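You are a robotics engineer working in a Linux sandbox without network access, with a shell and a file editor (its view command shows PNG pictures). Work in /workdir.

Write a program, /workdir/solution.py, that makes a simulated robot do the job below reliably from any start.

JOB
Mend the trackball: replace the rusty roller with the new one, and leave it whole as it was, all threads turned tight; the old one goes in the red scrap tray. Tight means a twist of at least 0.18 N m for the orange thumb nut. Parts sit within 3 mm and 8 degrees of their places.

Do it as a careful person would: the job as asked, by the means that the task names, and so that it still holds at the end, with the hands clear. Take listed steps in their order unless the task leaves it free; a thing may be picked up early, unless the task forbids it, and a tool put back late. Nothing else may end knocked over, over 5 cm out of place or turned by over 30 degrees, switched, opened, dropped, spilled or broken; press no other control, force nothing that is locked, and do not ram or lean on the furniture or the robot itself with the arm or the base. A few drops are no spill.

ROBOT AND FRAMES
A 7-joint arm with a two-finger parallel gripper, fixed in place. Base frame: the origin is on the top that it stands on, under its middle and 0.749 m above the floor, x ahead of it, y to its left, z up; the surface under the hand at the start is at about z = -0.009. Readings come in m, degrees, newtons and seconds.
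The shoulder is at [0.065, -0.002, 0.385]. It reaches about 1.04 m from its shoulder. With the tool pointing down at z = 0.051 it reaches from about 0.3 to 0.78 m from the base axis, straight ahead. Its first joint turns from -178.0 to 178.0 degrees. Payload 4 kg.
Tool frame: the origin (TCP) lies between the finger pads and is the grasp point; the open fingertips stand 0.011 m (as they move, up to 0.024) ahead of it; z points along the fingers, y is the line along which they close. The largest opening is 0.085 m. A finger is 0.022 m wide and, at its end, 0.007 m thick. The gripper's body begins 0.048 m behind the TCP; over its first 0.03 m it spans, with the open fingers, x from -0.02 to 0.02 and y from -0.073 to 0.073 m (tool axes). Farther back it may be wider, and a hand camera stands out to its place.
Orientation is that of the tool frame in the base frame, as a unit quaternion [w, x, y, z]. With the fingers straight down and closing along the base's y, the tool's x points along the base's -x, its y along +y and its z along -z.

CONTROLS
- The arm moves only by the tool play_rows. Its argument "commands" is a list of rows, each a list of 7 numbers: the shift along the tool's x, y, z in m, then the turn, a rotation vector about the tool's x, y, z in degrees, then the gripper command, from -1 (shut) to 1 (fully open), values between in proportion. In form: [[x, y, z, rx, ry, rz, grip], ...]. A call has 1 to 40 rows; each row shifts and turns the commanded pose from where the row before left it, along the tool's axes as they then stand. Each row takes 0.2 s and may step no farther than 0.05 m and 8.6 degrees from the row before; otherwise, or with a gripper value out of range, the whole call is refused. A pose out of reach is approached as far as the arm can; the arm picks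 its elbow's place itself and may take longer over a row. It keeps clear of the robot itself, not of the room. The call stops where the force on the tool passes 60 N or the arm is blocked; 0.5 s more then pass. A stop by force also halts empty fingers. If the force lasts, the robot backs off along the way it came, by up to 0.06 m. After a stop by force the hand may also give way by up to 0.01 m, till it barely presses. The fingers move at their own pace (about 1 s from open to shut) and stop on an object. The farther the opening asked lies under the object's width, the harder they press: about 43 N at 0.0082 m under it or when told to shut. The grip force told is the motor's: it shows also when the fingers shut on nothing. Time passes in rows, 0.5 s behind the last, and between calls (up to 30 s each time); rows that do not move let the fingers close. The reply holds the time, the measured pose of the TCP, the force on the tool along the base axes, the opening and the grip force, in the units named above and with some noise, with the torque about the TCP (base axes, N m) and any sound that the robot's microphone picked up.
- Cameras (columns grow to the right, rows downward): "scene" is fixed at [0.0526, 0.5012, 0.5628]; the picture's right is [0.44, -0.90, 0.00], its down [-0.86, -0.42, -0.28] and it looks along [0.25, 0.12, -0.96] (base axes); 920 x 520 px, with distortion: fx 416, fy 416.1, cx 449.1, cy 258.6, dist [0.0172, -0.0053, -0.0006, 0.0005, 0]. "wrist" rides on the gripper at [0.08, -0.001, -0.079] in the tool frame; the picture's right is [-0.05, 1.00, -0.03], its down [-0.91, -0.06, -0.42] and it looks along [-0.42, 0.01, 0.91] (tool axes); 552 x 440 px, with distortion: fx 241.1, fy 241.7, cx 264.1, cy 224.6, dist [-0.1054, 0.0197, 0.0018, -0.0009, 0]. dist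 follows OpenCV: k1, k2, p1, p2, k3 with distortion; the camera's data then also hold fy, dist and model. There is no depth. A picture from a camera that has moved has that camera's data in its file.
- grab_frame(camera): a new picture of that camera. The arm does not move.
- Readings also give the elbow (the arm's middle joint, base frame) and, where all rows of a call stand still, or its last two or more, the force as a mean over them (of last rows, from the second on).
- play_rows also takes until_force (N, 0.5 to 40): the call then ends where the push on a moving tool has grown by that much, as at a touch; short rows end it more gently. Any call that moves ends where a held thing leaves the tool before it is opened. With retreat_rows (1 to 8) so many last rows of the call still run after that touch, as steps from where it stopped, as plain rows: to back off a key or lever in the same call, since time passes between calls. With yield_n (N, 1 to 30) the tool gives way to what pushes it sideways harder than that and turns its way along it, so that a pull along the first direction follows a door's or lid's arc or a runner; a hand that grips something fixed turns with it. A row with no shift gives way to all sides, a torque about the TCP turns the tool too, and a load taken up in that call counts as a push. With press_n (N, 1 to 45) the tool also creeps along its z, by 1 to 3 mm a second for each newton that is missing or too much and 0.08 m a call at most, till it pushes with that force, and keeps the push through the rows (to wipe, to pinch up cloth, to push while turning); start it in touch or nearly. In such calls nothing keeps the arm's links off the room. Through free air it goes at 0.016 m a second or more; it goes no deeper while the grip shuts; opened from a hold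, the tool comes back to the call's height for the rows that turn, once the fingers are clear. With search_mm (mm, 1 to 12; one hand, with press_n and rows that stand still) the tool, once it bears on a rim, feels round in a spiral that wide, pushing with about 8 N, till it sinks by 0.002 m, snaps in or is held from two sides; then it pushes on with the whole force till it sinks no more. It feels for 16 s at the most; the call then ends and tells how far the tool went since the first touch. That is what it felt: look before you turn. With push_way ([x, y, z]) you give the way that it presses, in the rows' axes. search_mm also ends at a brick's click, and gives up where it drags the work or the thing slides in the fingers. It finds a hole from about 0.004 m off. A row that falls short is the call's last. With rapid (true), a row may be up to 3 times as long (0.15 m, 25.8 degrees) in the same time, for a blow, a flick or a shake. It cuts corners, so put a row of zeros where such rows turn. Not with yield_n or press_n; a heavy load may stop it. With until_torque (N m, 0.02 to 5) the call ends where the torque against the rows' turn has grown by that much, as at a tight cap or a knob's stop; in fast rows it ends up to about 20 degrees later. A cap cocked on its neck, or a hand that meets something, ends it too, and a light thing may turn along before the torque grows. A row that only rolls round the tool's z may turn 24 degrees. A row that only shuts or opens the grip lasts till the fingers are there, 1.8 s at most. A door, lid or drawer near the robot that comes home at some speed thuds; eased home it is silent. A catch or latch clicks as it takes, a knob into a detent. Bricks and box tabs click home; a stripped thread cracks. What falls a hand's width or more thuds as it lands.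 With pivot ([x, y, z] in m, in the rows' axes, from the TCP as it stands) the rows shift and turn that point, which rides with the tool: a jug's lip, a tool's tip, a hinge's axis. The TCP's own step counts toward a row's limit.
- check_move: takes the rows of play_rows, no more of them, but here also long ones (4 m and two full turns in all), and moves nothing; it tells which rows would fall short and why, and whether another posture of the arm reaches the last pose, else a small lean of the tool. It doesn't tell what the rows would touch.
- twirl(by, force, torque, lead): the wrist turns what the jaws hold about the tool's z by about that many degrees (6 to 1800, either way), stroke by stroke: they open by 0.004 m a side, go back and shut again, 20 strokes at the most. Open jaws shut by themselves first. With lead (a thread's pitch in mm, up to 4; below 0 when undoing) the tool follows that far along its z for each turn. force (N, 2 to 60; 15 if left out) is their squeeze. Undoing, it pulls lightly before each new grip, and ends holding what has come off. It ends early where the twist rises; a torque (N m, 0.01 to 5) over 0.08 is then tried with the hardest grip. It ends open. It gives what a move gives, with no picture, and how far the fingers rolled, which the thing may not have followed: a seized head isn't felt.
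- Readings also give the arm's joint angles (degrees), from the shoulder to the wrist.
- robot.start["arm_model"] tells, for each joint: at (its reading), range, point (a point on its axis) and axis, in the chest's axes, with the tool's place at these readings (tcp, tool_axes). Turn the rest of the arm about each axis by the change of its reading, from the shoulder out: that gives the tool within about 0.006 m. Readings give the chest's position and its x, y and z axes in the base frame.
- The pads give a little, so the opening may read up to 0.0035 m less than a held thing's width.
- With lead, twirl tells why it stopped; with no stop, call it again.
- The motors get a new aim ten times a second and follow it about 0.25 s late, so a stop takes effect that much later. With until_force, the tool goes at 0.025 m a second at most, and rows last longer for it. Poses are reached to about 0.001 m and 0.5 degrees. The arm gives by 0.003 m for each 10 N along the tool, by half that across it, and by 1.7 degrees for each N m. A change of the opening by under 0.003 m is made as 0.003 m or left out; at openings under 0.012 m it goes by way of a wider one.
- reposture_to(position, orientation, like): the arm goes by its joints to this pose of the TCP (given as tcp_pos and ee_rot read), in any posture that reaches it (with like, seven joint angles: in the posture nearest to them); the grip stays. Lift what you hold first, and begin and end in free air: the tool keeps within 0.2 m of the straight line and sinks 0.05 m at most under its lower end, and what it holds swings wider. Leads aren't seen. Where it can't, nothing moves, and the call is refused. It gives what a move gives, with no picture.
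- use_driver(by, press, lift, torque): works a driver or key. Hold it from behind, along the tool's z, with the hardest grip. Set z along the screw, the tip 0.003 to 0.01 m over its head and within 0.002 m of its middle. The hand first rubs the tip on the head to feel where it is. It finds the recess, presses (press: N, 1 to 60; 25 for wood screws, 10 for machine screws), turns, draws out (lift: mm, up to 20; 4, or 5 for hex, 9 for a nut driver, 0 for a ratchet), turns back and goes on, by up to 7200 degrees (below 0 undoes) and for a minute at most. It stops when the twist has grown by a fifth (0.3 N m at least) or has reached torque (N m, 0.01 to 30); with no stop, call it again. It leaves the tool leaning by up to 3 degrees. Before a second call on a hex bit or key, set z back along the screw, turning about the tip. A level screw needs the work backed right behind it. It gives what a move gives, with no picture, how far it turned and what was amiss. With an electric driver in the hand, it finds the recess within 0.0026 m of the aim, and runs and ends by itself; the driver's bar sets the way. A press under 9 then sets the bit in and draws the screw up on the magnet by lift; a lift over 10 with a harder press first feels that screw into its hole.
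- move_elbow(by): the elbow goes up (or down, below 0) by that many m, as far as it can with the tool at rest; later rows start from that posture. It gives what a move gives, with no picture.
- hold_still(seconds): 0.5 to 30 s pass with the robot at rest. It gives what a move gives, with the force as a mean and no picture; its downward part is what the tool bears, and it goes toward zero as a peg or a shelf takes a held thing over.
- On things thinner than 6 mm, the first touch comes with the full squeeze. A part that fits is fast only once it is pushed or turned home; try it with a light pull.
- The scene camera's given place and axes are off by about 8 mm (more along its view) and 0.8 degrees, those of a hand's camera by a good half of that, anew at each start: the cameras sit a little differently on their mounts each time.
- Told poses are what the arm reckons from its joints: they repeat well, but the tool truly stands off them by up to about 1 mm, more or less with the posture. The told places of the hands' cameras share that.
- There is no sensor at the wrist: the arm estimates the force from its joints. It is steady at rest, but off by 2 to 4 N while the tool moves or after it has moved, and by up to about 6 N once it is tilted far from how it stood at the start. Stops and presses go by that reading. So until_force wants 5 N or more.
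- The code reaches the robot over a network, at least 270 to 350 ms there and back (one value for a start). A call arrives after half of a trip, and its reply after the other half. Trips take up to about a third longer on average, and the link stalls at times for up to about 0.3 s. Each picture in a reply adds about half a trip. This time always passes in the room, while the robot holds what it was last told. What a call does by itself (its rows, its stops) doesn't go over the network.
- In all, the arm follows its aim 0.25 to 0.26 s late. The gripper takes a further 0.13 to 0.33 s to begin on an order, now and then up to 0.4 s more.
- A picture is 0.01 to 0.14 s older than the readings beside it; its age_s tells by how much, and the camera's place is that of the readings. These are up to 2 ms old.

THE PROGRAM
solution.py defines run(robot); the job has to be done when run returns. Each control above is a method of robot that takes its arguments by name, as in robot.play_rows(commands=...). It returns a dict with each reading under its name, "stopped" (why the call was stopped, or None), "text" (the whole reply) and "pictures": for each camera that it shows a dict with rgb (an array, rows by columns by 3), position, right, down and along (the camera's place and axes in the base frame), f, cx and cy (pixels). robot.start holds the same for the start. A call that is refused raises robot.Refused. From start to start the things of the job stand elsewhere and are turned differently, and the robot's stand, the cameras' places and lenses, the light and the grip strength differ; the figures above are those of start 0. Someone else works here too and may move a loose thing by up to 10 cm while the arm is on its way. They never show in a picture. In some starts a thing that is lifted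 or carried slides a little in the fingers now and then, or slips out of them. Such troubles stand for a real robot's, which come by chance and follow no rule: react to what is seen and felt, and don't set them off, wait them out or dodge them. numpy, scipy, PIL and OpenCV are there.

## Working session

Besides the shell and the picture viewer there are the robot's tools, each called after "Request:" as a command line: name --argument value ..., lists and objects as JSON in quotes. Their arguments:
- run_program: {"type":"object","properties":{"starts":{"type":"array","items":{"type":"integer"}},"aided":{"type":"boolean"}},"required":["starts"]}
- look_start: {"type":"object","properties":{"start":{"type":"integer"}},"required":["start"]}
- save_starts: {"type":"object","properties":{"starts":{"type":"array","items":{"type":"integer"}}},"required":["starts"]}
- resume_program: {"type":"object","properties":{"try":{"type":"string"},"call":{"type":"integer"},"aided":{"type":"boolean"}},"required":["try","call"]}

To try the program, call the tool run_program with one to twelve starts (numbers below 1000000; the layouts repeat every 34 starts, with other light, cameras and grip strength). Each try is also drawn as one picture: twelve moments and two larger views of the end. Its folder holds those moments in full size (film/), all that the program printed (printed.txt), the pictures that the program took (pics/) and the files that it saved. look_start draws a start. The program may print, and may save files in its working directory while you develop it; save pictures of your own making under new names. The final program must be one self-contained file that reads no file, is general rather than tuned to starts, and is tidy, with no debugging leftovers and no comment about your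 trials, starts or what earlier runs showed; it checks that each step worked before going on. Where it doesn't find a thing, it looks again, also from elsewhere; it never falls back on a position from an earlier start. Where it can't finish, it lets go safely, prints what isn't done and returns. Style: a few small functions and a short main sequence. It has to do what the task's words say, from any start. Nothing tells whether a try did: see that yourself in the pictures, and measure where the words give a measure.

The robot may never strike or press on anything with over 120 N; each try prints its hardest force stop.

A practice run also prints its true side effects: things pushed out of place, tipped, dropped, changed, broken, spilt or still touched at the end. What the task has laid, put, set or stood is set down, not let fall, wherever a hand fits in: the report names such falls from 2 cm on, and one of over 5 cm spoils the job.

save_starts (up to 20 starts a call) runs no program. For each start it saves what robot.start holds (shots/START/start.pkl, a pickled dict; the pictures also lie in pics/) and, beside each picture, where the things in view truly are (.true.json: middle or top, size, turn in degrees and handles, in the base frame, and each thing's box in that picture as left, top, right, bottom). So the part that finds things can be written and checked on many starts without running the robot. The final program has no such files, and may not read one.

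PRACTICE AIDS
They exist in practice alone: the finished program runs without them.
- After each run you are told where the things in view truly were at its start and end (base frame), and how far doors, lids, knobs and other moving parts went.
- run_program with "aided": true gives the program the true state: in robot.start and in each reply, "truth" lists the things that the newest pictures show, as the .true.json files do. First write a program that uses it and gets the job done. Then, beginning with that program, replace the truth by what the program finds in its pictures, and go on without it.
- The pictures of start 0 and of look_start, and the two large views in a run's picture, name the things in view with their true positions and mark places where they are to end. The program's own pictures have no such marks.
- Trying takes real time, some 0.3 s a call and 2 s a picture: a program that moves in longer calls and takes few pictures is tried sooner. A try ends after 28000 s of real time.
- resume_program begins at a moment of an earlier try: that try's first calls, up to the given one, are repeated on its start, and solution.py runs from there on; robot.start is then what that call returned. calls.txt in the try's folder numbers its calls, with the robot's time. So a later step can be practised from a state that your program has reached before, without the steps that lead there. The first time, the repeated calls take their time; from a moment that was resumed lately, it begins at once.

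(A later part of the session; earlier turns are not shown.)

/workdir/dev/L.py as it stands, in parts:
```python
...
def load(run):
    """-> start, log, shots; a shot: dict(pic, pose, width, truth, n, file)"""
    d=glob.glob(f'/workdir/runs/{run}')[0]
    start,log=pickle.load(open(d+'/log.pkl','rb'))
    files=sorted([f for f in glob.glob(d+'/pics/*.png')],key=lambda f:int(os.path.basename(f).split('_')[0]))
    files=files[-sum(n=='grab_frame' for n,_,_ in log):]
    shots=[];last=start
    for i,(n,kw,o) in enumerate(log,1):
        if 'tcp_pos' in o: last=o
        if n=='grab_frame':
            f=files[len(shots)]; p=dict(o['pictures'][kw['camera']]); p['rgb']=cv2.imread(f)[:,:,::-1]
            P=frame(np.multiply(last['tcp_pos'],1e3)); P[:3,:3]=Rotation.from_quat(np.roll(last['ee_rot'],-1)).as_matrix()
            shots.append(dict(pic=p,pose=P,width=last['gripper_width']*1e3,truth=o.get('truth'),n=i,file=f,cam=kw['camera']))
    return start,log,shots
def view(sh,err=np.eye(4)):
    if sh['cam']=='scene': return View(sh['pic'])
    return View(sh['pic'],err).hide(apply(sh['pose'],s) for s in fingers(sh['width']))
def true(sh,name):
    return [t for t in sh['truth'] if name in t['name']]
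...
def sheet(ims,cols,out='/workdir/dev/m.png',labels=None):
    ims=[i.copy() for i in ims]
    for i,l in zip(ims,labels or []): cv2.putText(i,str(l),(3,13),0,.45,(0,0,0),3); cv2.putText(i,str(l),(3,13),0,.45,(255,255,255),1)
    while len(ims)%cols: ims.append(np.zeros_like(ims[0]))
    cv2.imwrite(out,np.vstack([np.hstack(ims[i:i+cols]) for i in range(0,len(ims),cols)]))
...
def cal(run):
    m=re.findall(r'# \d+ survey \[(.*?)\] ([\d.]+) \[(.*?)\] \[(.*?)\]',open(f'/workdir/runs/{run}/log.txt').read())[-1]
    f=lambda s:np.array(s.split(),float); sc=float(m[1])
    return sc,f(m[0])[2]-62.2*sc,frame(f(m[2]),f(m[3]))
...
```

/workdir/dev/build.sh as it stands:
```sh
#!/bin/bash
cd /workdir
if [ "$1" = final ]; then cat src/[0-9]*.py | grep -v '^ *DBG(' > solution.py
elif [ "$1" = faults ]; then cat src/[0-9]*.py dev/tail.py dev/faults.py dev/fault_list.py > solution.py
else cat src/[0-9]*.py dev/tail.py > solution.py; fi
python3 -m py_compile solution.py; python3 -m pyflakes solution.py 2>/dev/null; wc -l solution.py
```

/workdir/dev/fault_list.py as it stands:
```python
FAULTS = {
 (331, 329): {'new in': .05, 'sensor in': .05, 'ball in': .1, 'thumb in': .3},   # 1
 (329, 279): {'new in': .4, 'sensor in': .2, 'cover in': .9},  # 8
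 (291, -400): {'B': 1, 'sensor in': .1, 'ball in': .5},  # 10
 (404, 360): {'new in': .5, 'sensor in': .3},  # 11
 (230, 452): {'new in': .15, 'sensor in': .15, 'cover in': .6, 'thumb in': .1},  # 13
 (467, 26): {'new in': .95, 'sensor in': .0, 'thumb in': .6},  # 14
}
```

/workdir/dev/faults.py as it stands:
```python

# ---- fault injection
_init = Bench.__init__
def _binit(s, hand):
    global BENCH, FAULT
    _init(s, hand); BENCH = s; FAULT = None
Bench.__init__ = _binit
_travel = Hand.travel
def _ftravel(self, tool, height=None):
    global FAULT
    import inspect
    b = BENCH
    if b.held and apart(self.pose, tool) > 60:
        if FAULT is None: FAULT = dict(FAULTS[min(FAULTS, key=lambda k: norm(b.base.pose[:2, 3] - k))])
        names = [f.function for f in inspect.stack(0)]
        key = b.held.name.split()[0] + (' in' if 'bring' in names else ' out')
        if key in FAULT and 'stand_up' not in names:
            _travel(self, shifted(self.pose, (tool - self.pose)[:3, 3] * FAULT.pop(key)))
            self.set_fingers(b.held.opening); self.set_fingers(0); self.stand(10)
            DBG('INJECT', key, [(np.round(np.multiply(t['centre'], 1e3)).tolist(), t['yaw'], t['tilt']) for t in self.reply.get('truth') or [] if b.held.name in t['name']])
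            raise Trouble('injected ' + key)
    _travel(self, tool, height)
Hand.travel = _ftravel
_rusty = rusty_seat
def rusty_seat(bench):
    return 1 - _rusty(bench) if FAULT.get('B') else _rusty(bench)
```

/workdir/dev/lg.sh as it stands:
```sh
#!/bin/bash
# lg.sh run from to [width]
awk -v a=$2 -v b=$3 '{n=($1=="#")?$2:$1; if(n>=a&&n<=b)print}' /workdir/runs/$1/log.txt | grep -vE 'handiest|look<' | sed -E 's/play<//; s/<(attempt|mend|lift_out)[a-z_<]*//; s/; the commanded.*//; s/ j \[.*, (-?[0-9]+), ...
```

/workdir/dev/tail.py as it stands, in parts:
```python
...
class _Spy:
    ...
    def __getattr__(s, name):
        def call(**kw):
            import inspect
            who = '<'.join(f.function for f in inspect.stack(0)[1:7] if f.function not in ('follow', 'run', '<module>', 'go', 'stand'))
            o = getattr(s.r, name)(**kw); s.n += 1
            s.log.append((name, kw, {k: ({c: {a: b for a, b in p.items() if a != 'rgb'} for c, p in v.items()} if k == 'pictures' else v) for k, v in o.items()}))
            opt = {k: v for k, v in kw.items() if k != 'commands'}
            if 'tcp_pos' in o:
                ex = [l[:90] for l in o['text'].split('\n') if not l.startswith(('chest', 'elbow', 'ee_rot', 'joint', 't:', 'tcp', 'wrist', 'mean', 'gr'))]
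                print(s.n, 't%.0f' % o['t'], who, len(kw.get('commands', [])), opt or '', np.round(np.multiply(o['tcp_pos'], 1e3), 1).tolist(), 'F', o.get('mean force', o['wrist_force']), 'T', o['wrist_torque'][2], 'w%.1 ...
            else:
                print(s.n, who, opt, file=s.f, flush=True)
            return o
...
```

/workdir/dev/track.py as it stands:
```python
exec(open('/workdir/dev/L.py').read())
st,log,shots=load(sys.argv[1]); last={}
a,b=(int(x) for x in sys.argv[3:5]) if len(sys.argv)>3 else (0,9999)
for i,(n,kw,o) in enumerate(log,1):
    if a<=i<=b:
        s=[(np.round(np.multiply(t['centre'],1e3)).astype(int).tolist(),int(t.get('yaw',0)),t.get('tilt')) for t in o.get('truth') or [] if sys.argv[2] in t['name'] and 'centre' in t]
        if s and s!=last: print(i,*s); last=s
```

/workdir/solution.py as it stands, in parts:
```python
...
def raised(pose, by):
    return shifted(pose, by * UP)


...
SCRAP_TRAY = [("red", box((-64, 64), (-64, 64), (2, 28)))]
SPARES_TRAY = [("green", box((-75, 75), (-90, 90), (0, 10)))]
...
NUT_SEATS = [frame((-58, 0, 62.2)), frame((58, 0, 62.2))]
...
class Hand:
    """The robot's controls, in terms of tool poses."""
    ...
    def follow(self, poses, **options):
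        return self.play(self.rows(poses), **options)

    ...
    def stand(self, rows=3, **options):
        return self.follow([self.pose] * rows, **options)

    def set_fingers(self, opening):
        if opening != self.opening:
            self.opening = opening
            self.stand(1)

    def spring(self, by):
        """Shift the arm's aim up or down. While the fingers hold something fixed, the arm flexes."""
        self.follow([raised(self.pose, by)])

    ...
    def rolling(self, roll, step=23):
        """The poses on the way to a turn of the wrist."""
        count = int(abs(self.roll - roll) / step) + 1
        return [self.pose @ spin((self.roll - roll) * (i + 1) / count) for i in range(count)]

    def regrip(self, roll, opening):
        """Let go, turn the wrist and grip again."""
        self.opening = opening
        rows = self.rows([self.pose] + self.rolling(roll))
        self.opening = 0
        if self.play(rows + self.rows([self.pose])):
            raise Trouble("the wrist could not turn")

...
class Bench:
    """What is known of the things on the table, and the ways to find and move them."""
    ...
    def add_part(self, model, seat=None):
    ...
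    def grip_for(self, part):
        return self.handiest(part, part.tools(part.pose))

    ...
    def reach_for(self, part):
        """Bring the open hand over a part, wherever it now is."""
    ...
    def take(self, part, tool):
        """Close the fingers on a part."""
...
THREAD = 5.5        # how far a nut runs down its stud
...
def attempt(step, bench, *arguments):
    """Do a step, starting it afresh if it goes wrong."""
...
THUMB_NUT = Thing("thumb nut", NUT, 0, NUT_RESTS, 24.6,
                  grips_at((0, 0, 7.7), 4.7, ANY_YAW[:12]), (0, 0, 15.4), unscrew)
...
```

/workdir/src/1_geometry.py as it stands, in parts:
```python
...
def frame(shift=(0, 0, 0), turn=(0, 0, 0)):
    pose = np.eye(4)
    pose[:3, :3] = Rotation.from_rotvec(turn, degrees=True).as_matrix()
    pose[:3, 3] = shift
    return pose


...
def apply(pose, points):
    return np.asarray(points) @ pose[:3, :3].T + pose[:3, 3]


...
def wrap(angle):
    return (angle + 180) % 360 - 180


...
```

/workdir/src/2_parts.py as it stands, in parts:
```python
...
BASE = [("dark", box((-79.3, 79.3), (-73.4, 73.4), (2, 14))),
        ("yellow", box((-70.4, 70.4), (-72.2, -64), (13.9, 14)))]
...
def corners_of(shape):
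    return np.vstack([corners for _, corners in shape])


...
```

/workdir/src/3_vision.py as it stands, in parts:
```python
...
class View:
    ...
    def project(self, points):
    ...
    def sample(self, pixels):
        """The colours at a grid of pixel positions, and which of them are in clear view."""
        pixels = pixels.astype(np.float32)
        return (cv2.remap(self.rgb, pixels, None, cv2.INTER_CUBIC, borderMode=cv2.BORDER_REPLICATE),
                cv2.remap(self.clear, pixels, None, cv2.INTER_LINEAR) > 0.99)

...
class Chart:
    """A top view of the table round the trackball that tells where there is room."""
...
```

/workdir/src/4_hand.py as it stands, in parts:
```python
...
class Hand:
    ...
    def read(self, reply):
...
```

```bash
cd /workdir && python3 dev/track.py 026_start1035 'trackball base' | cut -c1-60 | paste -sd' '; grep '  #' runs/026_start1035/log.txt | grep -B8 -A8 -m1 TROUBLE | cut -c1-150
```

```text
1 ([117, 609, 28], 143, 0) 32 ([117, 609, 28], 142, 0) 35 ([117, 609, 28], 143, 0) 69 ([118, 610, 28], 143, 0) 73 ([117, 610, 28], 143, 0) 79 ([118, 610, 28], 143, 0) 139 ([117, 610, 28], 143, 0) 141 ([118, 609, 28], 143, 0) 282 ([119, 609, 28], 143, 0) 283 ([117, 609, 28], 145, 0) 284 ([116, 609, 28], 144, 0) 287 ([117, 610, 28], 144, 0) 290 ([113, 610, 28], 144, 0) 294 ([113, 611, 28], 145, 0) 301 ([113, 610, 28], 145, 0) 323 ([112, 609, 28], 145, 0) 324 ([112, 609, 28], 146, 0) 329 ([112, 610, 28], 145, 0) 336 ([112, 609, 28], 145, 0) 337 ([113, 608, 28], 145, 0) 342 ([112, 610, 28], 145, 0) 349 ([112, 608, 28], 145, 0) 355 ([111, 610, 28], 144, 0) 362 ([113, 607, 28], 144, 0) 368 ([112, 609, 28], 144, 0) 376 ([112, 608, 28], 144, 0) 396 ([112, 609, 28], 144, 0) 398 ([112, 609, 28], 143, 0) 399 ([111, 609, 28], 142, 0) 402 ([112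, 608, 28], 141, 0) 403 ([112, 607, 28], 141, 0) 407 ([111, 607, 28], 141, 0) 408 ([96, 595, 28], 118, 0) 409 ([95, 595, 28], 118, 0) 410 ([94, 596, 28], 115, 0) 411 ([93, 596, 28], 114, 0) 412 ([91, 594, 28], 111, 0) 413 ([89, 594, 28], 109, 0) 414 ([88, 594, 28], 108, 0) 415 ([86, 593, 28], 105, 0) 416 ([85, 590, 28], 105, 0) 417 ([84, 590, 28], 105, 0) 421 ([83, 591, 28], 104, 0) 422 ([81, 592, 28], 102, 0) 423 ([81, 593, 28], 102, 0) 424 ([78, 592, 28], 98, 0) 425 ([74, 591, 28], 95, 0) 426 ([72, 592, 28], 92, 0) 427 ([71, 592, 28], 91, 0) 428 ([71, 590, 28], 91, 0) 429 ([70, 589, 28], 91, 0) 434 ([68, 591, 28], 88, 0) 435 ([67, 591, 28], 87, 0) 436 ([65, 591, 28], 84, 0) 437 ([64, 592, 28], 83, 0) 438 ([60, 591, 28], 80, 0) 439 ([60, 592, 28], 79, 0) 440 ([59, 590, 28], 79, 0) 441 ([59, 589, 28], 79, 0)
  # 439 push [-2.2 -1.7  7.6] -0.7 106 -0.16 0.28 
  # 441 nip 0.3 [0.38 0.11 0.43 0.15 0.39 0.22] -0.06 
  # 441 handiest thumb nut 0 lean 0 roll 55 
  # 446 touch thumb nut [ 0.1  0.2 -0.7] 
  # 447 STEP screw_on thumb nut 
  # 448 handiest thumb nut 0 lean 0 roll 7 
  # 450 spot thumb nut 0.98 at [-33.9, 632.7, 0.1] y-59 err [0.1, 0.7, 0.1] dy-74 tilt0
  # 450 handiest thumb nut 0 lean 0 roll 7 
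  # 453 TROUBLE something is in the way at the thumb nut 
  # 453 STEP screw_on thumb nut 
  # 457 hunt thumb nut 1.0 at [-33.9, 633.3, 0.1] y-61 err [0.1, 1.3, 0.1] dy-76 tilt0
  # 461 inspect thumb nut 1.0 up [0. 0. 1.] at [-33.7, 632.5, -0.6] y-58 err [0.3, 0.5, -0.6] dy-73 tilt0
  # 461 handiest thumb nut 0 lean 0 roll -6 
  # 464 TROUBLE something is in the way at the thumb nut 
  # 464 STEP screw_on thumb nut 
  # 468 hunt thumb nut 1.0 at [-34.0, 633.6, 0.1] y-58 err [0.0, 1.6, 0.1] dy-73 tilt0
  # 472 inspect thumb nut 1.0 up [0. 0. 1.] at [-33.8, 632.8, -0.1] y-57 err [0.2, 0.8, -0.1] dy-72 tilt0
```

```bash
cd /workdir && dev/lg.sh 026_start1035 380 442 140 | sed -E 's/<screw_on//; s/tighten//'
```

```text
380 t972 spring< 1  [68.4,639.9,82.5] F [-1.3,-5.5,13.6] T -0.16 w23.1 j 77,88
381 t977  19 {'until_torque': 0.28} [68.5,640.1,82.0] F [-0.1,-5.1,12.4] T -0.18 w23.1 j 65,-122
382 t978  1  [68.6,640.1,82.0] F [-0.5,-6.1,12.0] T -0.19 w23.1 j 64,-126
383 t979  1  [68.8,640.1,82.0] F [-0.1,-4.6,10.5] T -0.23 w23.1 j 64,-129
384 t980  1  [68.8,640.1,82.0] F [0.6,-5.1,12.3] T -0.12 w23.1 j 64,-133
385 t981  1  [68.8,640.1,82.0] F [1.0,-5.3,11.9] T -0.16 w23.1 j 63,-137
386 t982  1  [68.8,640.1,82.0] F [0.8,-6.3,11.9] T -0.12 w23.1 j 63,-140
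387 t983  1  [68.8,640.1,82.0] F [0.7,-5.5,10.8] T -0.16 w23.1 j 63,-144
  # 387 push [ 0.7 -5.5 10.8] -0.9 -124 -0.16 0.28 
388 t984 spring< 1  [68.7,639.8,82.0] F [0.4,1.5,0.0] T -0.12 w23.1 j 63,-145
389 t986 set_fingers< 1  [69.3,639.0,82.9] F [0.34,-0.63,-0.42] T -0.14 w35.5 j 62,-145
  # 389 nip 0.0 [-0.05 -0.09  0.02 -0.02  0.02 -0.02] -0.14 
390 t987 spring< 1  [69.0,639.1,82.8] F [0.09,-1.48,-0.32] T -0.14 w35.5 j 62,-145
391 t992  12  [68.6,639.1,82.7] F [1.7,-1.3,2.9] T -0.17 w35.5 j 78,87
392 t994 set_fingers< 1  [68.4,639.6,82.8] F [1.16,-0.26,2.96] T -0.14 w22.8 j 78,87
393 t995 spring< 1  [68.4,639.6,82.8] F [0.0,-5.0,15.4] T -0.17 w22.8 j 77,87
394 t998  19 {'until_torque': 0.28} [68.3,639.5,82.6] F [-1.4,-2.9,3.1] T -0.34 w22.8 j 73,-7 STOP 10: torque
395 t999 spring< 1  [68.5,639.8,82.6] F [-0.6,-7.6,14.4] T -0.38 w22.8 j 73,-7
396 t1000  1  [68.5,640.5,82.5] F [-0.1,-5.5,14.5] T 0.03 w22.8 j 72,-10
397 t1001  1  [68.6,640.9,82.5] F [0.2,-6.0,14.4] T 0.34 w22.8 j 72,-14
398 t1002  1  [68.6,641.4,82.5] F [-0.4,-5.5,12.9] T -0.07 w22.8 j 72,-15
399 t1003  1  [69.0,642.8,82.7] F [-0.3,-4.1,12.7] T -0.31 w22.8 j 72,-18
400 t1004  1  [69.0,642.8,82.6] F [-2.9,0.2,13.4] T 0.36 w22.8 j 71,-22
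401 t1005  1  [69.0,642.9,82.6] F [-1.8,-1.3,13.4] T -0.18 w22.8 j 71,-23
  # 401 push [-1.8 -1.3 13.4] -0.3 6 -0.17 0.28 
402 t1006 spring< 1  [69.4,641.3,82.5] F [0.1,0.7,3.5] T -0.06 w22.8 j 71,-24
403 t1008 set_fingers< 1  [67.9,640.4,82.5] F [1.57,-0.5,2.86] T -0.12 w36.4 j 72,-24
  # 403 nip 0.07 [ 0.15  0.46  0.05 -0.19  0.48 -0.06] -0.12 
404 t1009 spring< 1  [68.0,640.4,82.5] F [1.4,-1.0,2.9] T -0.13 w36.4 j 72,-24
405 t1012  6  [68.7,640.1,82.6] F [-0.4,-0.9,-0.2] T -0.18 w36.4 j 78,87
406 t1014 set_fingers< 1  [68.6,640.1,82.8] F [-0.44,-0.99,0.31] T -0.2 w23.1 j 78,87
407 t1015 spring< 1  [67.8,640.6,82.6] F [2.4,-6.7,14.0] T -0.4 w23.1 j 78,87
408 t1017  19 {'until_torque': 0.28} [68.8,642.0,82.7] F [-3.8,-3.5,2.7] T -0.11 w23.1 j 77,60 STOP 3: torque
409 t1018 spring< 1  [68.9,642.8,82.3] F [-3.1,-8.0,15.6] T -0.2 w23.1 j 77,60
410 t1019  1  [69.6,644.9,82.5] F [-1.8,-1.1,10.2] T 0.22 w23.1 j 77,58
411 t1020  1  [69.5,645.3,82.4] F [-1.7,2.2,10.6] T -0.08 w23.1 j 77,56
412 t1021  1  [70.0,644.5,82.3] F [0.2,0.3,12.5] T 0.03 w23.1 j 76,52
413 t1022  1  [70.1,645.5,82.1] F [0.8,-0.3,13.7] T 0.59 w23.1 j 76,49
414 t1023  1  [70.0,645.5,82.0] F [1.5,1.7,12.1] T -0.1 w23.1 j 76,48
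415 t1024  1  [70.6,645.1,82.0] F [-0.1,-0.9,12.1] T -0.22 w23.1 j 76,44
  # 415 push [-0.1 -0.9 12.1] -0.9 76 -0.18 0.28 
416 t1026 spring< 1  [69.7,642.7,81.8] F [-0.6,-1.0,4.4] T -0.11 w23.1 j 76,43
417 t1027 set_fingers< 1  [69.5,642.4,83.0] F [-1.03,-0.57,1.7] T -0.11 w35.5 j 76,43
  # 417 nip 0.18 [ 0.33  0.03  0.14  0.7   0.01 -0.11] -0.11 
418 t1028 spring< 1  [69.5,642.3,82.9] F [-0.9,-1.1,1.6] T -0.1 w35.5 j 76,43
419 t1030  3  [69.5,642.8,82.6] F [-0.7,-1.0,2.9] T -0.15 w35.5 j 79,87
420 t1032 set_fingers< 1  [69.9,642.0,82.9] F [-0.51,-3.08,3.58] T -0.19 w22.4 j 80,87
421 t1033 spring< 1  [69.3,642.9,82.9] F [-0.6,-8.0,14.6] T 0.1 w22.4 j 79,87
422 t1034  1  [69.3,644.9,82.6] F [0.0,-6.1,13.1] T 0.3 w22.4 j 79,84
423 t1035  1  [69.2,645.2,82.7] F [-0.7,-3.0,12.1] T -0.05 w22.4 j 79,82
424 t1036  1  [69.2,644.9,82.6] F [1.3,-1.7,12.5] T 0.01 w22.4 j 79,79
425 t1038  1  [69.3,644.4,82.5] F [2.9,-2.7,13.4] T 0.2 w22.4 j 78,74
426 t1039  1  [69.4,645.5,82.3] F [1.4,-2.9,12.8] T 0.33 w22.4 j 79,71
427 t1040  1  [69.3,645.9,82.3] F [0.7,-2.5,12.2] T 0.4 w22.4 j 79,70
  # 427 push [ 0.7 -2.5 12.2] -0.6 103 -0.15 0.03 
428 t1041 spring< 1  [69.0,643.5,82.4] F [-0.5,1.3,1.0] T -0.04 w22.4 j 78,69
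429 t1042 set_fingers< 1  [69.3,642.5,82.1] F [0.97,-1.17,1.45] T -0.06 w36.4 j 78,69
  # 429 nip 0.3 [0.36 0.01 0.07 0.26 0.39 0.46] -0.06 
430 t1043 spring< 1  [69.1,642.4,83.4] F [0.4,-1.3,1.3] T -0.11 w36.4 j 78,69
431 t1045  2  [68.9,642.6,82.8] F [1.0,-2.2,-0.1] T -0.16 w36.4 j 81,87
432 t1047 set_fingers< 1  [68.9,642.5,83.0] F [0.96,-2.38,0.47] T -0.16 w23.1 j 81,87
433 t1048 spring< 1  [68.8,643.1,82.9] F [0.6,-8.1,12.6] T -0.25 w23.1 j 80,87
434 t1049  1  [69.0,644.9,82.8] F [0.2,-3.7,10.4] T 0.32 w23.1 j 80,83
435 t1050  1  [69.1,645.1,82.7] F [-0.6,0.0,8.6] T 0.05 w23.1 j 80,83
436 t1051  1  [69.5,644.5,82.6] F [-0.2,-2.4,9.3] T 0.37 w23.1 j 80,78
437 t1052  1  [69.4,644.9,82.5] F [1.6,0.2,10.6] T 0.09 w23.1 j 79,77
438 t1053  1  [69.4,643.9,82.3] F [-1.9,-3.7,8.3] T 0.33 w23.1 j 79,73
439 t1054  1  [69.4,644.3,82.2] F [-2.2,-1.7,7.6] T 0.16 w23.1 j 80,72
  # 439 push [-2.2 -1.7  7.6] -0.7 106 -0.16 0.28 
440 t1055 spring< 1  [69.5,642.4,82.2] F [-0.1,1.5,1.3] T -0.21 w23.1 j 80,72
441 t1057 set_fingers< 1  [69.6,643.1,83.1] F [-1.48,-2.41,1.19] T -0.06 w35.5 j 80,72
  # 441 nip 0.3 [0.38 0.11 0.43 0.15 0.39 0.22] -0.06 
442 t1058 rise<check_seat 3  [69.3,642.8,143.5] F [0.0,-0.7,1.9] T -0.05 w35.5 j 84,73
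```

```bash
cd /workdir && cat > dev/t_i.py <<'E'
exec(open('/workdir/dev/L.py').read())
def DBG(*a):print(*a,end='; ')
ims=[]
for run in sys.argv[1:]:
    st,log,shots=load(run); sc,tz,err=cal(run)
    t=true(shots[1],'trackball base')[0]; base=frame((*np.multiply(t['centre'][:2],1e3),tz),(0,0,t['yaw']))
    vs=[view(s,err) for s in shots if s['cam']=='wrist' and s['pose'][2,3]>250][:2]
    c=Chart(vs,apply(base,corners_of(BASE)*sc*[1,1,0]))
    for v in vs:
        rgb,cl=v.sample(v.project(c.grid)); ims.append(cv2.resize(np.uint8(np.clip(rgb*cl[...,None],0,255))[:,:,::-1],(440,440)))
    ims.append(cv2.resize(np.uint8(np.dstack([c.bare*200,(c.on_table>0)*120,(c.off_row==0)*120])),(440,440)))
sheet(ims,3)
E
python3 dev/t_i.py 026_start1025
```

```text
(no output)
```

View /workdir/dev/m.png

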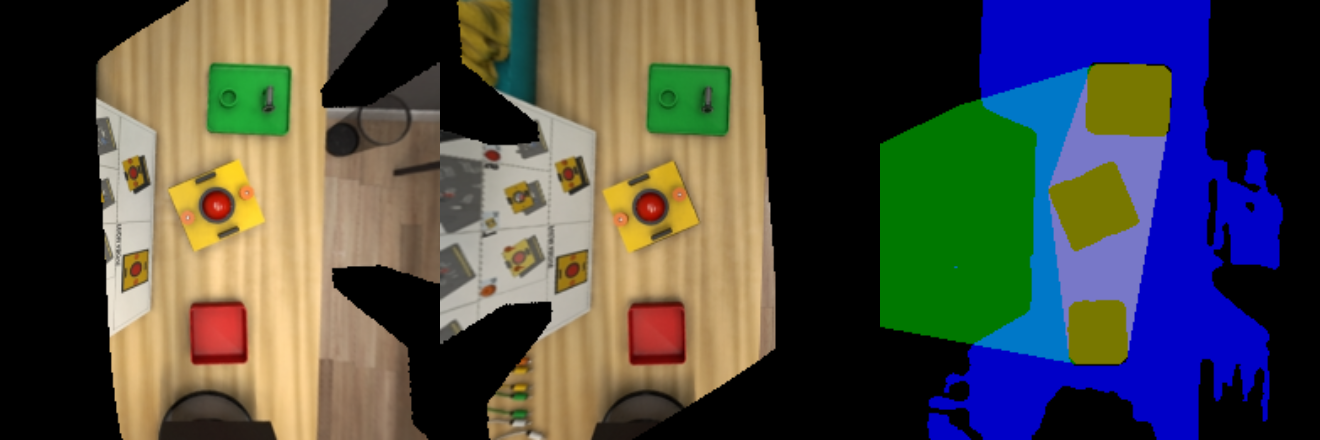

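```bash
cd /workdir && cat > dev/nips.py <<'E'
exec(open('/workdir/dev/L.py').read())
for run in sum((runs(p) for p in sys.argv[1:]),[]):
    st,log=pickle.load(open(f'/workdir/runs/{run}/log.pkl','rb')); txt=open(f'/workdir/runs/{run}/log.txt').read()
    yaw=[];y=0
    for _,_,o in log:
        y=next((t['yaw'] for t in o.get('truth') or [] if t['name']=='trackball base'),y); yaw.append(y)
    out=[];last=None
    for m in re.finditer(r'# (\d+) push \[(.*?)\] (\S+) (\S+).*\n.*\n.*\n  # (\d+) nip (\S+) \[(.*?)\]',txt):
        n=int(m[5]); T=np.array(m[7].split(),float)
        if abs(T).max()>0.2: out.append('%.2f±%.2f F%.0f z%s r%d'%(float(m[6]),T[2:].std(),float(m[2].split()[2]),m[3],wrap(yaw[n-1]-yaw[n-13])))
    print(run.replace('start',''),'s%.2f'%cal(run)[0],' | '.join(out))
E
python3 dev/nips.py '021*' '026*'
```

```text
021_2 s0.97 0.22±0.05 F14 z-0.9 r0 | 0.13±0.04 F19 z-1.2 r0 | 0.14±0.08 F16 z-1.7 r-1 | 0.33±0.02 F18 z0.3 r0 | 0.44±0.06 F14 z-1.7 r0 | -0.08±0.12 F14 z-0.2 r0 | 0.22±0.08 F12 z-2.1 r0 | 0.54±0.05 F15 z-0.9 r0 | 0.49±0.05 F14 z-1.3 r0
021_29 s1.05 0.46±0.07 F15 z-1.0 r0 | 0.75±0.17 F16 z-1.0 r0 | 0.32±0.27 F12 z-0.0 r1 | 0.57±0.21 F18 z-0.3 r0
021_30 s1.05 0.11±0.14 F17 z-0.6 r0 | -0.17±0.04 F12 z-0.5 r0 | 0.08±0.05 F13 z-0.4 r0 | 0.12±0.10 F15 z0.1 r0 | 0.30±0.42 F15 z-0.3 r0 | 0.79±0.23 F12 z-0.3 r0 | 0.07±0.03 F11 z-0.6 r0 | -0.10±0.09 F13 z-0.4 r1 | 0.00±0.13 F12 z0.4 r0 | 0.30±0.16 F11 z-0.6 r0 | 0.49±0.21 F9 z-1.4 r0
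021_340 s1.05 0.29±0.08 F7 z-0.0 r-2 | 0.57±0.13 F9 z-0.9 r-2 | 0.28±0.21 F14 z-1.6 r0 | 0.55±0.18 F13 z-0.5 r-1
021_4 s1.01 0.15±0.10 F15 z-0.5 r0 | 0.42±0.09 F17 z-0.5 r0 | 0.44±0.05 F17 z-0.1 r-1 | -0.12±0.09 F15 z-0.1 r0 | 0.40±0.09 F13 z-0.2 r0 | 0.52±0.05 F13 z-0.3 r-1
021_445 s0.96 0.16±0.07 F12 z-0.3 r0 | 0.14±0.09 F15 z-0.2 r0 | 0.40±0.09 F16 z-0.9 r-1 | 0.25±0.09 F14 z-1.8 r0 | 0.20±0.03 F16 z-0.8 r0 | 0.27±0.12 F16 z-1.6 r0 | 0.57±0.08 F15 z-0.9 r0
021_658 s0.94 -0.12±0.03 F14 z-1.4 r0 | 0.06±0.10 F15 z-0.6 r0 | 0.07±0.10 F15 z-0.6 r0 | 0.49±0.06 F17 z-0.1 r0 | 0.38±0.14 F14 z-1.1 r0 | 0.16±0.04 F12 z-0.6 r1 | 0.36±0.10 F13 z-1.0 r-1 | 0.49±0.07 F11 z-0.8 r0
021_7 s0.98 0.09±0.09 F14 z-0.7 r0 | 0.24±0.05 F12 z-2.2 r0 | 0.21±0.07 F12 z-2.9 r0 | 0.27±0.05 F11 z-2.2 r0 | 0.31±0.03 F12 z-0.7 r0 | 0.32±0.05 F13 z-0.2 r0 | 0.25±0.07 F15 z-0.9 r0
026_1021 s0.99 0.15±0.11 F14 z-1.5 r0 | -0.20±0.08 F18 z-0.7 r0 | 0.09±0.10 F15 z-1.2 r0 | 0.16±0.09 F19 z-0.8 r0 | 0.35±0.01 F15 z-0.4 r0 | 0.19±0.09 F15 z-1.5 r0 | 0.64±0.12 F20 z-1.0 r0 | 0.62±0.13 F16 z-0.8 r0 | -0.11±0.07 F14 z-1.9 r0 | 0.12±0.12 F20 z-0.7 r0 | 0.10±0.04 F16 z-1.1 r0 | 0.38±0.05 F20 z-1.6 r0 | 0.33±0.11 F16 z-1.0 r0
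026_1025 s1.06 
026_1026 s1.02 0.01±0.08 F14 z0.2 r0 | 0.06±0.11 F16 z0.0 r0 | 0.05±0.06 F14 z-0.1 r0 | 0.20±0.08 F14 z0.2 r0 | 0.47±0.16 F16 z-0.6 r0 | 0.65±0.09 F13 z-0.4 r-1 | 0.18±0.07 F12 z-0.5 r0 | -0.19±0.08 F11 z-0.3 r0 | -0.01±0.06 F14 z-0.4 r0 | 0.40±0.21 F14 z0.0 r0 | 0.45±0.26 F10 z-1.4 r0
026_1028 s1.01 0.15±0.09 F22 z-1.2 r0 | 0.21±0.03 F18 z-1.1 r0 | 0.10±0.09 F18 z-0.8 r0 | 0.61±0.13 F22 z-1.4 r0 | 0.67±0.07 F24 z-0.7 r0 | -0.02±0.09 F15 z-1.1 r0 | 0.10±0.09 F14 z-0.7 r0 | 0.48±0.17 F16 z0.1 r0 | 0.54±0.15 F15 z0.1 r0
026_1030 s1.00 0.12±0.06 F15 z-0.3 r0 | 0.15±0.04 F13 z-1.0 r0 | 0.39±0.05 F17 z-0.1 r0 | 0.49±0.11 F15 z-1.3 r-1 | -0.14±0.04 F18 z-0.3 r0 | 0.17±0.35 F16 z-2.4 r4 | 0.63±0.15 F16 z-0.4 r0 | 0.57±0.20 F20 z0.1 r0
026_1031 s1.08 0.17±0.05 F14 z-2.1 r0 | 0.21±0.04 F14 z-1.6 r0 | 0.29±0.06 F11 z-2.9 r0 | 0.33±0.13 F9 z-3.2 r0 | 0.56±0.01 F12 z-1.9 r0 | 0.36±0.05 F14 z-1.4 r0
026_1034 s0.98 0.47±0.08 F22 z-1.3 r0 | 0.48±0.07 F21 z0.3 r0 | 0.00±0.05 F14 z-0.8 r0 | 0.39±0.08 F18 z-0.3 r0 | 0.36±0.06 F17 z0.3 r0
026_1035 s0.93 0.12±0.08 F12 z-1.0 r-1 | 0.07±0.25 F13 z-0.3 r-3 | 0.18±0.31 F12 z-0.9 r-36 | 0.30±0.15 F12 z-0.6 r-14 | 0.30±0.12 F8 z-0.7 r-12
```

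```bash
cd /workdir && cat > dev/x_tight.py <<'E'

def _run(robot):
    bench = Bench(Hand(robot)); hand = bench.hand
    views = attempt(survey, bench)
    attempt(Bench.seek, bench, bench.scrap_tray, SCRAP_TRAY, views)
    attempt(Bench.seek, bench, bench.spares_tray, SPARES_TRAY, views)
    nut = bench.add_part(THUMB_NUT, NUT_SEATS[0])
    f = open('x.txt', 'w')
    def yaws():
        T = hand.reply['truth']
        b = [t for t in T if t['name'] == 'trackball base'][0]
        n = min([t for t in T if 'thumb' in t['name']], key=lambda t: norm(np.multiply(t['centre'], 1e3) - hand.pose[:3, 3]))
        return np.array([b['yaw'], n['yaw'] - b['yaw']])
    for push, grip in ((8, 0), (8, 0), (15, 0), (15, nut.width - 4), (22, 0)):
        bench.reach_for(nut)
        bench.take(nut, raised(bench.grip_for(nut), THREAD)); bench.held = None
        hand.regrip(100, nut.opening)
        if grip: hand.set_fingers(grip)
        idle, y0, z0 = hand.twist, yaws(), hand.pose[2, 3]
        hand.spring(-push)
        print('push', push, grip, hand.force, round(hand.twist - idle, 2), file=f)
        for i in range(8):
            hand.follow(hand.rolling(hand.roll - 4)); T = [hand.twist]
            for _ in range(2):
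                hand.stand(1); T.append(hand.twist)
            print('  ', (np.array(T) - idle).round(2), hand.force.round(), wrap(yaws() - y0), round(hand.pose[2, 3] - z0, 1), file=f, flush=True)
        hand.spring(push); hand.set_fingers(nut.opening)
E
dev/build.sh; cat dev/x_tight.py >> solution.py
```

```text
1463 solution.py
```

Request:
run_program --starts '[1035,7,1030]' --aided true

```text
start 1035: the program ran to its end; ended at 299 s after 201 calls; force stops 0; side effects: the hand isn't clear of tb sensor; picture: runs/027_start1035/film.png
truly, at the start (base frame, m): trackball base middle [0.117, 0.609, 0.028], turned 143.0 degrees; new roller middle [0.206, 0.238, 0.011], turned 104.0 degrees; red ball middle [0.117, 0.609, 0.043], turned 143.0 degrees; trackball cover middle [0.117, 0.609, 0.056], turned 143.0 degrees; orange thumb nut middle [0.16, 0.576, 0.059], turned 110.0 degrees; orange thumb nut middle [0.074, 0.641, 0.059], turned 117.0 degrees; scrap top [0.013, 0.802, -0.003], turned 123.0 degrees; trackball leaflet middle [-0.19, 0.449, 0.126], turned 102.0 degrees; spares tray middle [0.171, 0.225, 0.003], turned 104.0 degrees
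truly, at the end (base frame, m): trackball base middle [0.116, 0.613, 0.028], turned 141.0 degrees; new roller middle [0.206, 0.238, 0.011], turned 104.0 degrees; red ball middle [0.116, 0.613, 0.043], turned 141.0 degrees; trackball cover middle [0.115, 0.613, 0.056], turned 141.0 degrees; orange thumb nut middle [0.158, 0.579, 0.059], turned 108.0 degrees; orange thumb nut middle [0.074, 0.646, 0.059], turned -42.0 degrees; scrap top [0.013, 0.802, -0.003], turned 123.0 degrees; red scrap tray middle [0.013, 0.802, 0.007], turned 123.0 degrees; trackball leaflet middle [-0.19, 0.449, 0.126], turned 102.0 degrees; orange lead plug middle [-0.32, 0.727, -0.001], turned 104.0 degrees; orange lead plug middle [-0.329, 0.766, -0.001], turned 104.0 degrees; spares tray middle [0.171, 0.225, 0.003], turned 104.0 degrees
calls 201 real 529 cpu 8

start 7: the program ran to its end; ended at 295 s after 200 calls; force stops 0; side effects: tb cover is still touched; picture: runs/027_start7/film.png
truly, at the start (base frame, m): trackball base middle [0.255, 0.552, 0.031], turned -177.0 degrees; new roller middle [0.43, 0.738, 0.014], turned -126.0 degrees; red ball middle [0.255, 0.552, 0.047], turned -177.0 degrees; trackball cover middle [0.255, 0.552, 0.061], turned -177.0 degrees; orange thumb nut middle [0.311, 0.555, 0.063], turned -177.0 degrees; orange thumb nut middle [0.198, 0.549, 0.063], turned -177.0 degrees; scrap top [0.063, 0.249, -0.002], turned -156.0 degrees; trackball leaflet middle [0.464, 0.295, 0.127], turned -131.0 degrees; red scrap tray middle [0.063, 0.249, 0.008], turned -156.0 degrees
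truly, at the end (base frame, m): trackball base middle [0.249, 0.55, 0.031], turned -178.0 degrees; new roller middle [0.43, 0.738, 0.014], turned -126.0 degrees; red ball middle [0.249, 0.55, 0.047], turned -178.0 degrees; trackball cover middle [0.249, 0.55, 0.061], turned -178.0 degrees; orange thumb nut middle [0.305, 0.553, 0.063], turned -178.0 degrees; orange thumb nut middle [0.192, 0.548, 0.063], turned 131.0 degrees; spares tray middle [0.464, 0.718, 0.005], turned -126.0 degrees; red scrap tray middle [0.063, 0.249, 0.008], turned -156.0 degrees; trackball leaflet middle [0.464, 0.295, 0.127], turned -131.0 degrees
calls 200 real 509 cpu 8

start 1030: the program ran to its end; ended at 290 s after 203 calls; force stops 0; side effects: the hand isn't clear of tb ball; picture: runs/027_start1030/film.png
truly, at the start (base frame, m): trackball base middle [0.291, -0.4, 0.038], turned 83.0 degrees; new roller middle [0.309, -0.771, 0.02], turned 71.0 degrees; red ball middle [0.291, -0.4, 0.054], turned 83.0 degrees; trackball cover middle [0.291, -0.4, 0.068], turned 83.0 degrees; orange thumb nut middle [0.284, -0.458, 0.07], turned 83.0 degrees; orange thumb nut middle [0.299, -0.342, 0.07], turned 83.0 degrees; scrap top [0.162, -0.2, 0.004], turned 92.0 degrees; red scrap tray middle [0.162, -0.2, 0.013], turned 92.0 degrees
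truly, at the end (base frame, m): trackball base middle [0.3, -0.404, 0.038], turned 75.0 degrees; new roller middle [0.309, -0.771, 0.02], turned 71.0 degrees; red ball middle [0.3, -0.404, 0.054], turned 75.0 degrees; trackball cover middle [0.3, -0.404, 0.068], turned 75.0 degrees; orange thumb nut middle [0.285, -0.46, 0.07], turned -24.0 degrees; orange thumb nut middle [0.315, -0.348, 0.07], turned 75.0 degrees; scrap top [0.162, -0.2, 0.004], turned 92.0 degrees; red scrap tray middle [0.162, -0.2, 0.013], turned 92.0 degrees; spares tray middle [0.27, -0.762, 0.011], turned 71.0 degrees; trackball leaflet middle [-0.061, -0.545, 0.133], turned 102.0 degrees
calls 203 real 442 cpu 8
```

```bash
cd /workdir && paste <(cut -c1-56 runs/027_start1035/x.txt | tr -s ' ') <(cut -c1-56 runs/027_start7/x.txt| tr -s ' ') <(cut -c1-56 runs/027_start1030/x.txt| tr -s ' ') | sed -E 's/\. /,/g; s/\.\]/]/g'
```

```text
push 8 0 [-0.8 -5,12.5] 0.01	push 8 0 [-0.2 -6.9 15.4] -0.03	push 8 0 [-1,1.2 13.2] -0.01
 [0.08 0.08 0.08] [-0,-6,13] [ 0,-4] 0.0	 [0.17 0.09 0.06] [ 0,-7,14] [ 0,-1] -0.4	 [ 0.35 0.33 -0.03] [-1,4,16] [-1,-3] -0.2
 [0.06 0.06 0.06] [-1,-6,14] [ 0,-8] 0.0	 [0.21 0.17 0.14] [ 0,-6,13] [ 0,-2] -0.9	 [0.18 0.14 0.07] [-1,4,16] [-1,-7] -0.3
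 [0.03 0.05 0.04] [-3,-5,13] [ 0,-12] 0.0	 [0.24 0.2 0.07] [ 1,-6,13] [ 0,-5] -1.1	 [ 0.36 -0.07 -0.06] [-2,2,15] [ -1,-11] -0.4
 [-0.13 -0.13 -0.13] [-1,-4,13] [ 0,-16] 0.0	 [0.33 0.25 0.18] [ 0,-6,13] [ 0,-8] -1.2	 [0.37 0.03 0.48] [-1,4,15] [ -1,-15] -0.5
 [0.02 0.02 0.01] [-1,-4,13] [ 0,-20] -0.1	 [0.45 0.3 0.25] [ 1,-7,13] [ 0,-11] -1.4	 [0.45 0.4 0.03] [-2,5,13] [ -1,-19] -0.6
 [0.01 0.02 0.01] [ 0,-6,13] [ 0,-24] -0.1	 [0.44 0.42 0.22] [-0,-8,14] [ 0,-14] -1.5	 [0.38 0.18 0.2 ] [-0,3,12] [ -1,-23] -0.7
 [-0.03 -0.03 -0.02] [-0,-7,13] [ 0,-28] -0.1	 [0.4 0.34 0.16] [ 0,-8,12] [ 0,-17] -1.7	 [0.04 0.43 0.22] [-1,2,12] [ -1,-27] -0.8
 [0.09 0.1 0.08] [-1,-7,13] [ 0,-32] -0.1	 [0.42 0.28 0.15] [-1,-8,12] [ 0,-20] -2.0	 [0.26 0.6 0.37] [-2,3,12] [ -1,-31] -0.8
push 8 0 [ 1.9 -6.3 14.6] 0.02	push 8 0 [ 0.1 -7.4 15.3] 0.09	push 8 0 [-1.7 2.4 14.8] -0.24
 [0.1 0.1 0.09] [ 1,-8,14] [ 0,-4] 0.0	 [0.45 0.2 0.25] [ 0,-7,15] [ 0,-1] -0.3	 [ 0.21 0.27 -0.01] [-2,3,14] [-1,-3] -0.3
 [0.07 0.05 0.07] [ 1,-8,14] [ 0,-8] 0.0	 [0.35 0.14 0.03] [ 1,-7,14] [ 0,-2] -0.4	 [0.81 0.38 0.02] [-1,4,13] [-2,-5] -0.3
 [0.04 0.05 0.05] [ 1,-8,14] [ 0,-11] 0.0	 [0.23 0.14 0.02] [ 0,-7,13] [ 0,-2] -0.9	 [0.81 0.08 0.34] [-2,3,13] [-2,-9] -0.4
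 [ 0,-0.01 -0.02] [ 0,-9,14] [ 0,-15] -0.1	 [0.25 0.03 0.15] [ 1,-7,12] [ 0,-2] -1.5	 [0.82 0.56 0.35] [-0,5,13] [ -2,-12] -0.5
 [0.07 0.08 0.09] [ 1,-7,14] [ 0,-19] -0.1	 [0.21 0.13 0,] [ 0,-8,13] [ 0,-2] -1.9	 [0.84 0.2 0.53] [-1,5,13] [ -2,-16] -0.5
 [-0.01 0.01 0.01] [ 1,-8,13] [ 0,-23] -0.1	 [0.17 0.06 0.12] [-1,-8,11] [ 0,-3] -2.2	 [0.77 0.62 0.18] [-0,3,13] [ -2,-20] -0.5
 [0.09 0.09 0.1 ] [ 1,-7,14] [ 0,-27] -0.1	 [ 0.17 0.1 -0.01] [-1,-7,10] [ 0,-3] -2.6	 [0.98 0.56 0.06] [ 0,5,13] [ -3,-23] -0.9
 [0.06 0.05 0.04] [ 0,-7,14] [ 0,-31] -0.1	 [0.27 0.26 0.22] [-1,-7,10] [ 0,-3] -3.0	 [0.88 0.46 0.34] [ 0,4,13] [ -3,-27] -1.0
push 15 0 [ -0.2 -15,23.8] 0.0	push 15 0 [ -0.7 -10.7 27.6] 0.14	push 15 0 [-2.7 10.5 26.4] -0.12
 [-0.04 -0.06 -0.07] [ 1,-15,24] [-1,-4] -0.2	 [0.26 0.21 0.19] [-0,-9,26] [0,0] -1.6	 [1.26 0.71 0.66] [-2,9,29] [ 0,-3] -0.3
 [-0.07 -0.08 -0.07] [ 2,-14,22] [-1,-8] -0.3	 [0.58 0.41 0.4 ] [-0,-8,22] [ 0,-1] -2.5	 [1.12 0.6 0.27] [-2,10,29] [ 0,-6] -0.2
 [-0.01 0,-0.01] [ 1,-11,22] [ -1,-12] -0.3	 [0.38 0.29 0.26] [-1,-8,20] [ 0,-1] -3.5	 [1.19 0.73 0.33] [-1,9,26] [ 0,-9] -0.2
 [-0.04 -0.03 -0.04] [ -2,-11,23] [ -1,-15] -0.3	 [0.44 0.35 0.23] [-0,-8,20] [ 0,-1] -4.0	 [1.23 0.62 0.51] [-2,10,25] [ 0,-13] -0.2
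 [-0.05 -0.04 -0.04] [ -0,-12,23] [ -1,-19] -0.3	 [0.38 0.26 0.19] [-0,-7,19] [ 0,-1] -4.9	 [1.45 0.68 0.29] [-2,9,26] [ -1,-16] -0.4
 [0.05 0.04 0.05] [ -1,-10,23] [ -1,-24] -0.3	 [0.35 0.29 0.22] [-0,-6,17] [ 0,-1] -5.6	 [1.35 0.8 0.54] [-3,8,27] [ -1,-19] -0.5
 [-0.01 0,-0.02] [ 0,-9,24] [ -1,-27] -0.3	 [ 0.07 -0.07 -0.08] [-0,-6,16] [ 0,-1] -6.1	 [1.33 1.07 0.49] [-3,9,26] [ -1,-23] -0.5
 [-0.06 -0.07 -0.06] [-0,-9,24] [ -1,-31] -0.3	 [0.3 0.19 0.34] [-1,-7,16] [ 0,-1] -6.6	 [1.38 0.87 0.25] [-1,6,24] [ -1,-26] -0.6
push 15 18.88312448227975 [ 0.1 -11.4 23,] -0.04	push 15 20.05632883314686 [-1.1 -8.2 19.9] 0.03	push 15 20.683674527028888 [-5.8 10.1 27.8] 0.24
 [-0.11 -0.12 -0.12] [ 1,-12,23] [ 0,-4] -0.1	 [0.25 0.27 0.05] [-1,-6,16] [0,0] -6.5	 [0.74 0.34 0.43] [-3,8,28] [-1,1] -0.4
 [ 0.04 -0.03 -0.04] [ 2,-12,23] [ 0,-7] 0.0	 [0.18 0.12 0.13] [-0,-7,14] [0,0] -8.2	 [0.69 0.29 0.34] [-4,9,29] [-1,0] -0.9
 [-0.04 -0.05 -0.05] [ 1,-11,24] [ 0,-11] 0.0	 [ 0.14 -0.1 0.04] [-1,-9,15] [0,0] -8.7	 [0.61 0.56 0.51] [-2,6,27] [-1,0] -1.3
 [0,0.01 0.02] [ 1,-10,24] [ 0,-15] -0.1	 [0.3 0.1 0.16] [-2,-8,13] [ 0,-1] -8.7	 [0.51 0.25 0.08] [-5,7,28] [-1,0] -1.7
 [-0.04 -0.04 -0.03] [ 2,-11,24] [ 0,-19] -0.2	 [0.24 0.14 0.21] [-2,-7,12] [ 0,-2] -8.6	 [0.51 0.36 0.02] [-4,6,27] [-1,-1] -2.1
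 [-0.05 -0.06 -0.09] [ 2,-12,23] [ 0,-23] -0.3	 [ 0.24 0.08 -0.04] [-2,-6,11] [ 0,-2] -8.6	 [ 0.34 0.09 -0.09] [-3,5,25] [-1,-1] -2.5
 [-0.06 -0.01 -0.04] [ 3,-12,23] [ 0,-27] -0.4	 [0.12 0,0.14] [-2,-5,11] [ 0,-2] -8.9	 [0.47 0.5 0.31] [-3,5,25] [-1,-1] -2.9
 [0.02 0.01 0,] [ 1,-12,23] [ 0,-31] -0.5	 [0.28 0.14 0.11] [-3,-6,11] [ 0,-2] -8.9	 [0.61 0.13 0.39] [-2,5,24] [-1,-1] -3.2
push 22 0 [ 0.6 -8.3 31.8] 0.02	push 22 0 [ -2.7 -11.3 29.5] -0.26	push 22 0 [-7.7 11.9 40.6] 0.06
 [0.07 0.1 0.07] [ 0,-9,32] [-1,-3] -0.1	 [0.05 0.05 0.01] [ -3,-10,26] [0,0] -8.3	 [1.18 0.92 0.44] [-7,10,39] [ 0,-2] -0.4
 [ 0,-0.03 -0.04] [ 1,-7,31] [-1,-7] -0.2	 [0.39 0.09 0.39] [ -3,-10,26] [ 0,-3] -8.4	 [1.35 0.61 0.49] [-7,10,39] [ 0,-3] -0.9
 [0.09 0.07 0.09] [ 1,-9,31] [ -1,-11] -0.3	 [ 0.57 -0.02 0.12] [ -3,-10,26] [ 0,-7] -8.4	 [1.6 1.22 0.78] [-6,10,39] [ 0,-6] -1.1
 [ 0,-0.02 -0.01] [-0,-9,31] [ -1,-14] -0.4	 [ 0.38 -0.06 0.29] [ -2,-10,27] [ 0,-11] -8.4	 [1.32 0.91 0.84] [-7,11,39] [ 0,-8] -1.3
 [-0.09 -0.05 -0.05] [ 1,-10,31] [ -1,-18] -0.5	 [ 0.52 -0.06 0.18] [-2,-9,27] [ 0,-14] -8.5	 [1.11 0.86 0.6 ] [-5,6,37] [ 0,-10] -1.5
 [0.02 0,0.01] [-1,-7,31] [ -1,-22] -0.6	 [ 0.45 -0.12 0.41] [ -1,-10,27] [ 0,-18] -8.5	 [1.45 0.93 0.49] [-6,8,38] [ -1,-11] -1.8
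 [0.05 0.05 0.05] [-0,-8,30] [ -1,-26] -0.8	 [ 0.41 -0.03 -0.32] [ -2,-10,27] [ 0,-21] -8.5	 [1.2 0.78 0.63] [-5,8,36] [ -1,-12] -2.1
 [ 0.02 -0.01 0.01] [-1,-8,32] [ -1,-30] -0.9	 [0.69 0.43 0.17] [ -2,-11,26] [ 0,-25] -8.5	 [1.03 0.82 0.4 ] [-6,8,34] [ -1,-13] -2.5
```

```bash
cd /workdir && cat > dev/nutlog.py <<'E'
exec(open('/workdir/dev/L.py').read())
st,log=pickle.load(open(f'/workdir/runs/{sys.argv[1]}/log.pkl','rb'))
out=[]
for i,(n,kw,o) in enumerate(log,1):
    if int(sys.argv[2])<=i<=int(sys.argv[3]) and 'tcp_pos' in o and o['gripper_width']<.028:
        T=o['truth']; b=[t for t in T if t['name']=='trackball base'][0]
        u=min([t for t in T if 'thumb' in t['name']],key=lambda t:norm(np.subtract(t['centre'],o['tcp_pos'])))
        out.append('%d:%d/%d T%.2f'%(i,b['yaw'],wrap(u['yaw']-b['yaw']),o['wrist_torque'][2]))
print('  '.join(out)); print(u)
E
python3 dev/nutlog.py 026_start1035 386 441; grep -n 'nip' runs/026_start1030/log.txt | tail -16 | cut -c1-90
```

```text
386:144/-58 T-0.12  387:144/-62 T-0.16  388:144/-62 T-0.12  392:144/-63 T-0.14  393:144/-63 T-0.17  394:144/-159 T-0.34  395:144/-159 T-0.38  396:144/-162 T0.03  397:144/-166 T0.34  398:143/-166 T-0.07  399:142/-170 T-0.31  400:142/-173 T0.36  401:142/-174 T-0.18  402:141/-174 T-0.06  406:141/-174 T-0.20  407:141/-174 T-0.40  408:118/-178 T-0.11  409:118/-178 T-0.20  410:115/-179 T0.22  411:114/-178 T-0.08  412:111/-179 T0.03  413:109/179 T0.59  414:108/179 T-0.10  415:105/178 T-0.22  416:105/178 T-0.11  420:105/178 T-0.19  421:104/179 T0.10  422:102/178 T0.30  423:102/177 T-0.05  424:98/177 T0.01  425:95/176 T0.20  426:92/176 T0.33  427:91/176 T0.40  428:91/176 T-0.04  432:91/175 T-0.16  433:91/176 T-0.25  434:88/175 T0.32  435:87/175 T0.05  436:84/175 T0.37  437:83/175 T0.09  438:80/174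 T0.33  439:79/174 T0.16  440:79/174 T-0.21
{'name': 'orange thumb nut', 'centre': [0.07, 0.642, 0.058], 'size': [0.023, 0.023, 0.014], 'yaw': -107.0, 'tilt': 0, 'foot_top_z': [0.051, 0.065]}
527:  # 385 nip 0.11 [0.06 0.18 0.12 0.15 0.06 0.1 ] -0.16 
542:  # 398 nip 0.15 [0.08 0.13 0.13 0.12 0.14 0.22] -0.15 
557:  # 411 nip 0.04 [-0.07 -0.05 -0.07  0.06  0.03  0.13] -0.05 
573:  # 425 nip 0.39 [-0.1   0.39  0.43  0.4   0.31  0.42] 0.02 
587:  # 437 nip 0.49 [0.49 0.41 0.59 0.56 0.31 0.5 ] -0.13 
643:  # 476 nip 0.0 [-0.02  0.01  0.03 -0.05  0.03  0.01] 0.0 
658:  # 489 nip -0.01 [ 0.03  0.07  0.01  0.03 -0.07  0.01] -0.06 
673:  # 502 nip -0.04 [-0.06 -0.03  0.02  0.03 -0.09 -0.1 ] -0.04 
688:  # 515 nip 0.03 [ 0.09 -0.01  0.09  0.05  0.   -0.02] -0.1 
703:  # 528 nip 0.02 [-0.02 -0.07 -0.05  0.16  0.08 -0.11] -0.06 
718:  # 541 nip -0.14 [-0.1  -0.22 -0.12 -0.17 -0.19 -0.09] 0.13 
733:  # 554 nip -0.08 [-0.09 -0.08 -0.2  -0.08  0.01 -0.04] 0.02 
748:  # 567 nip -0.01 [ 0.12  0.    0.04 -0.09 -0.01  0.03] -0.05 
764:  # 581 nip 0.17 [ 0.52  0.12  0.51 -0.3   0.5  -0.04] 0.03 
778:  # 593 nip 0.63 [0.58 0.64 0.51 0.56 0.58 0.88] -0.05 
792:  # 605 nip 0.57 [0.48 0.81 0.8  0.38 0.37 0.74] 0.02 
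```

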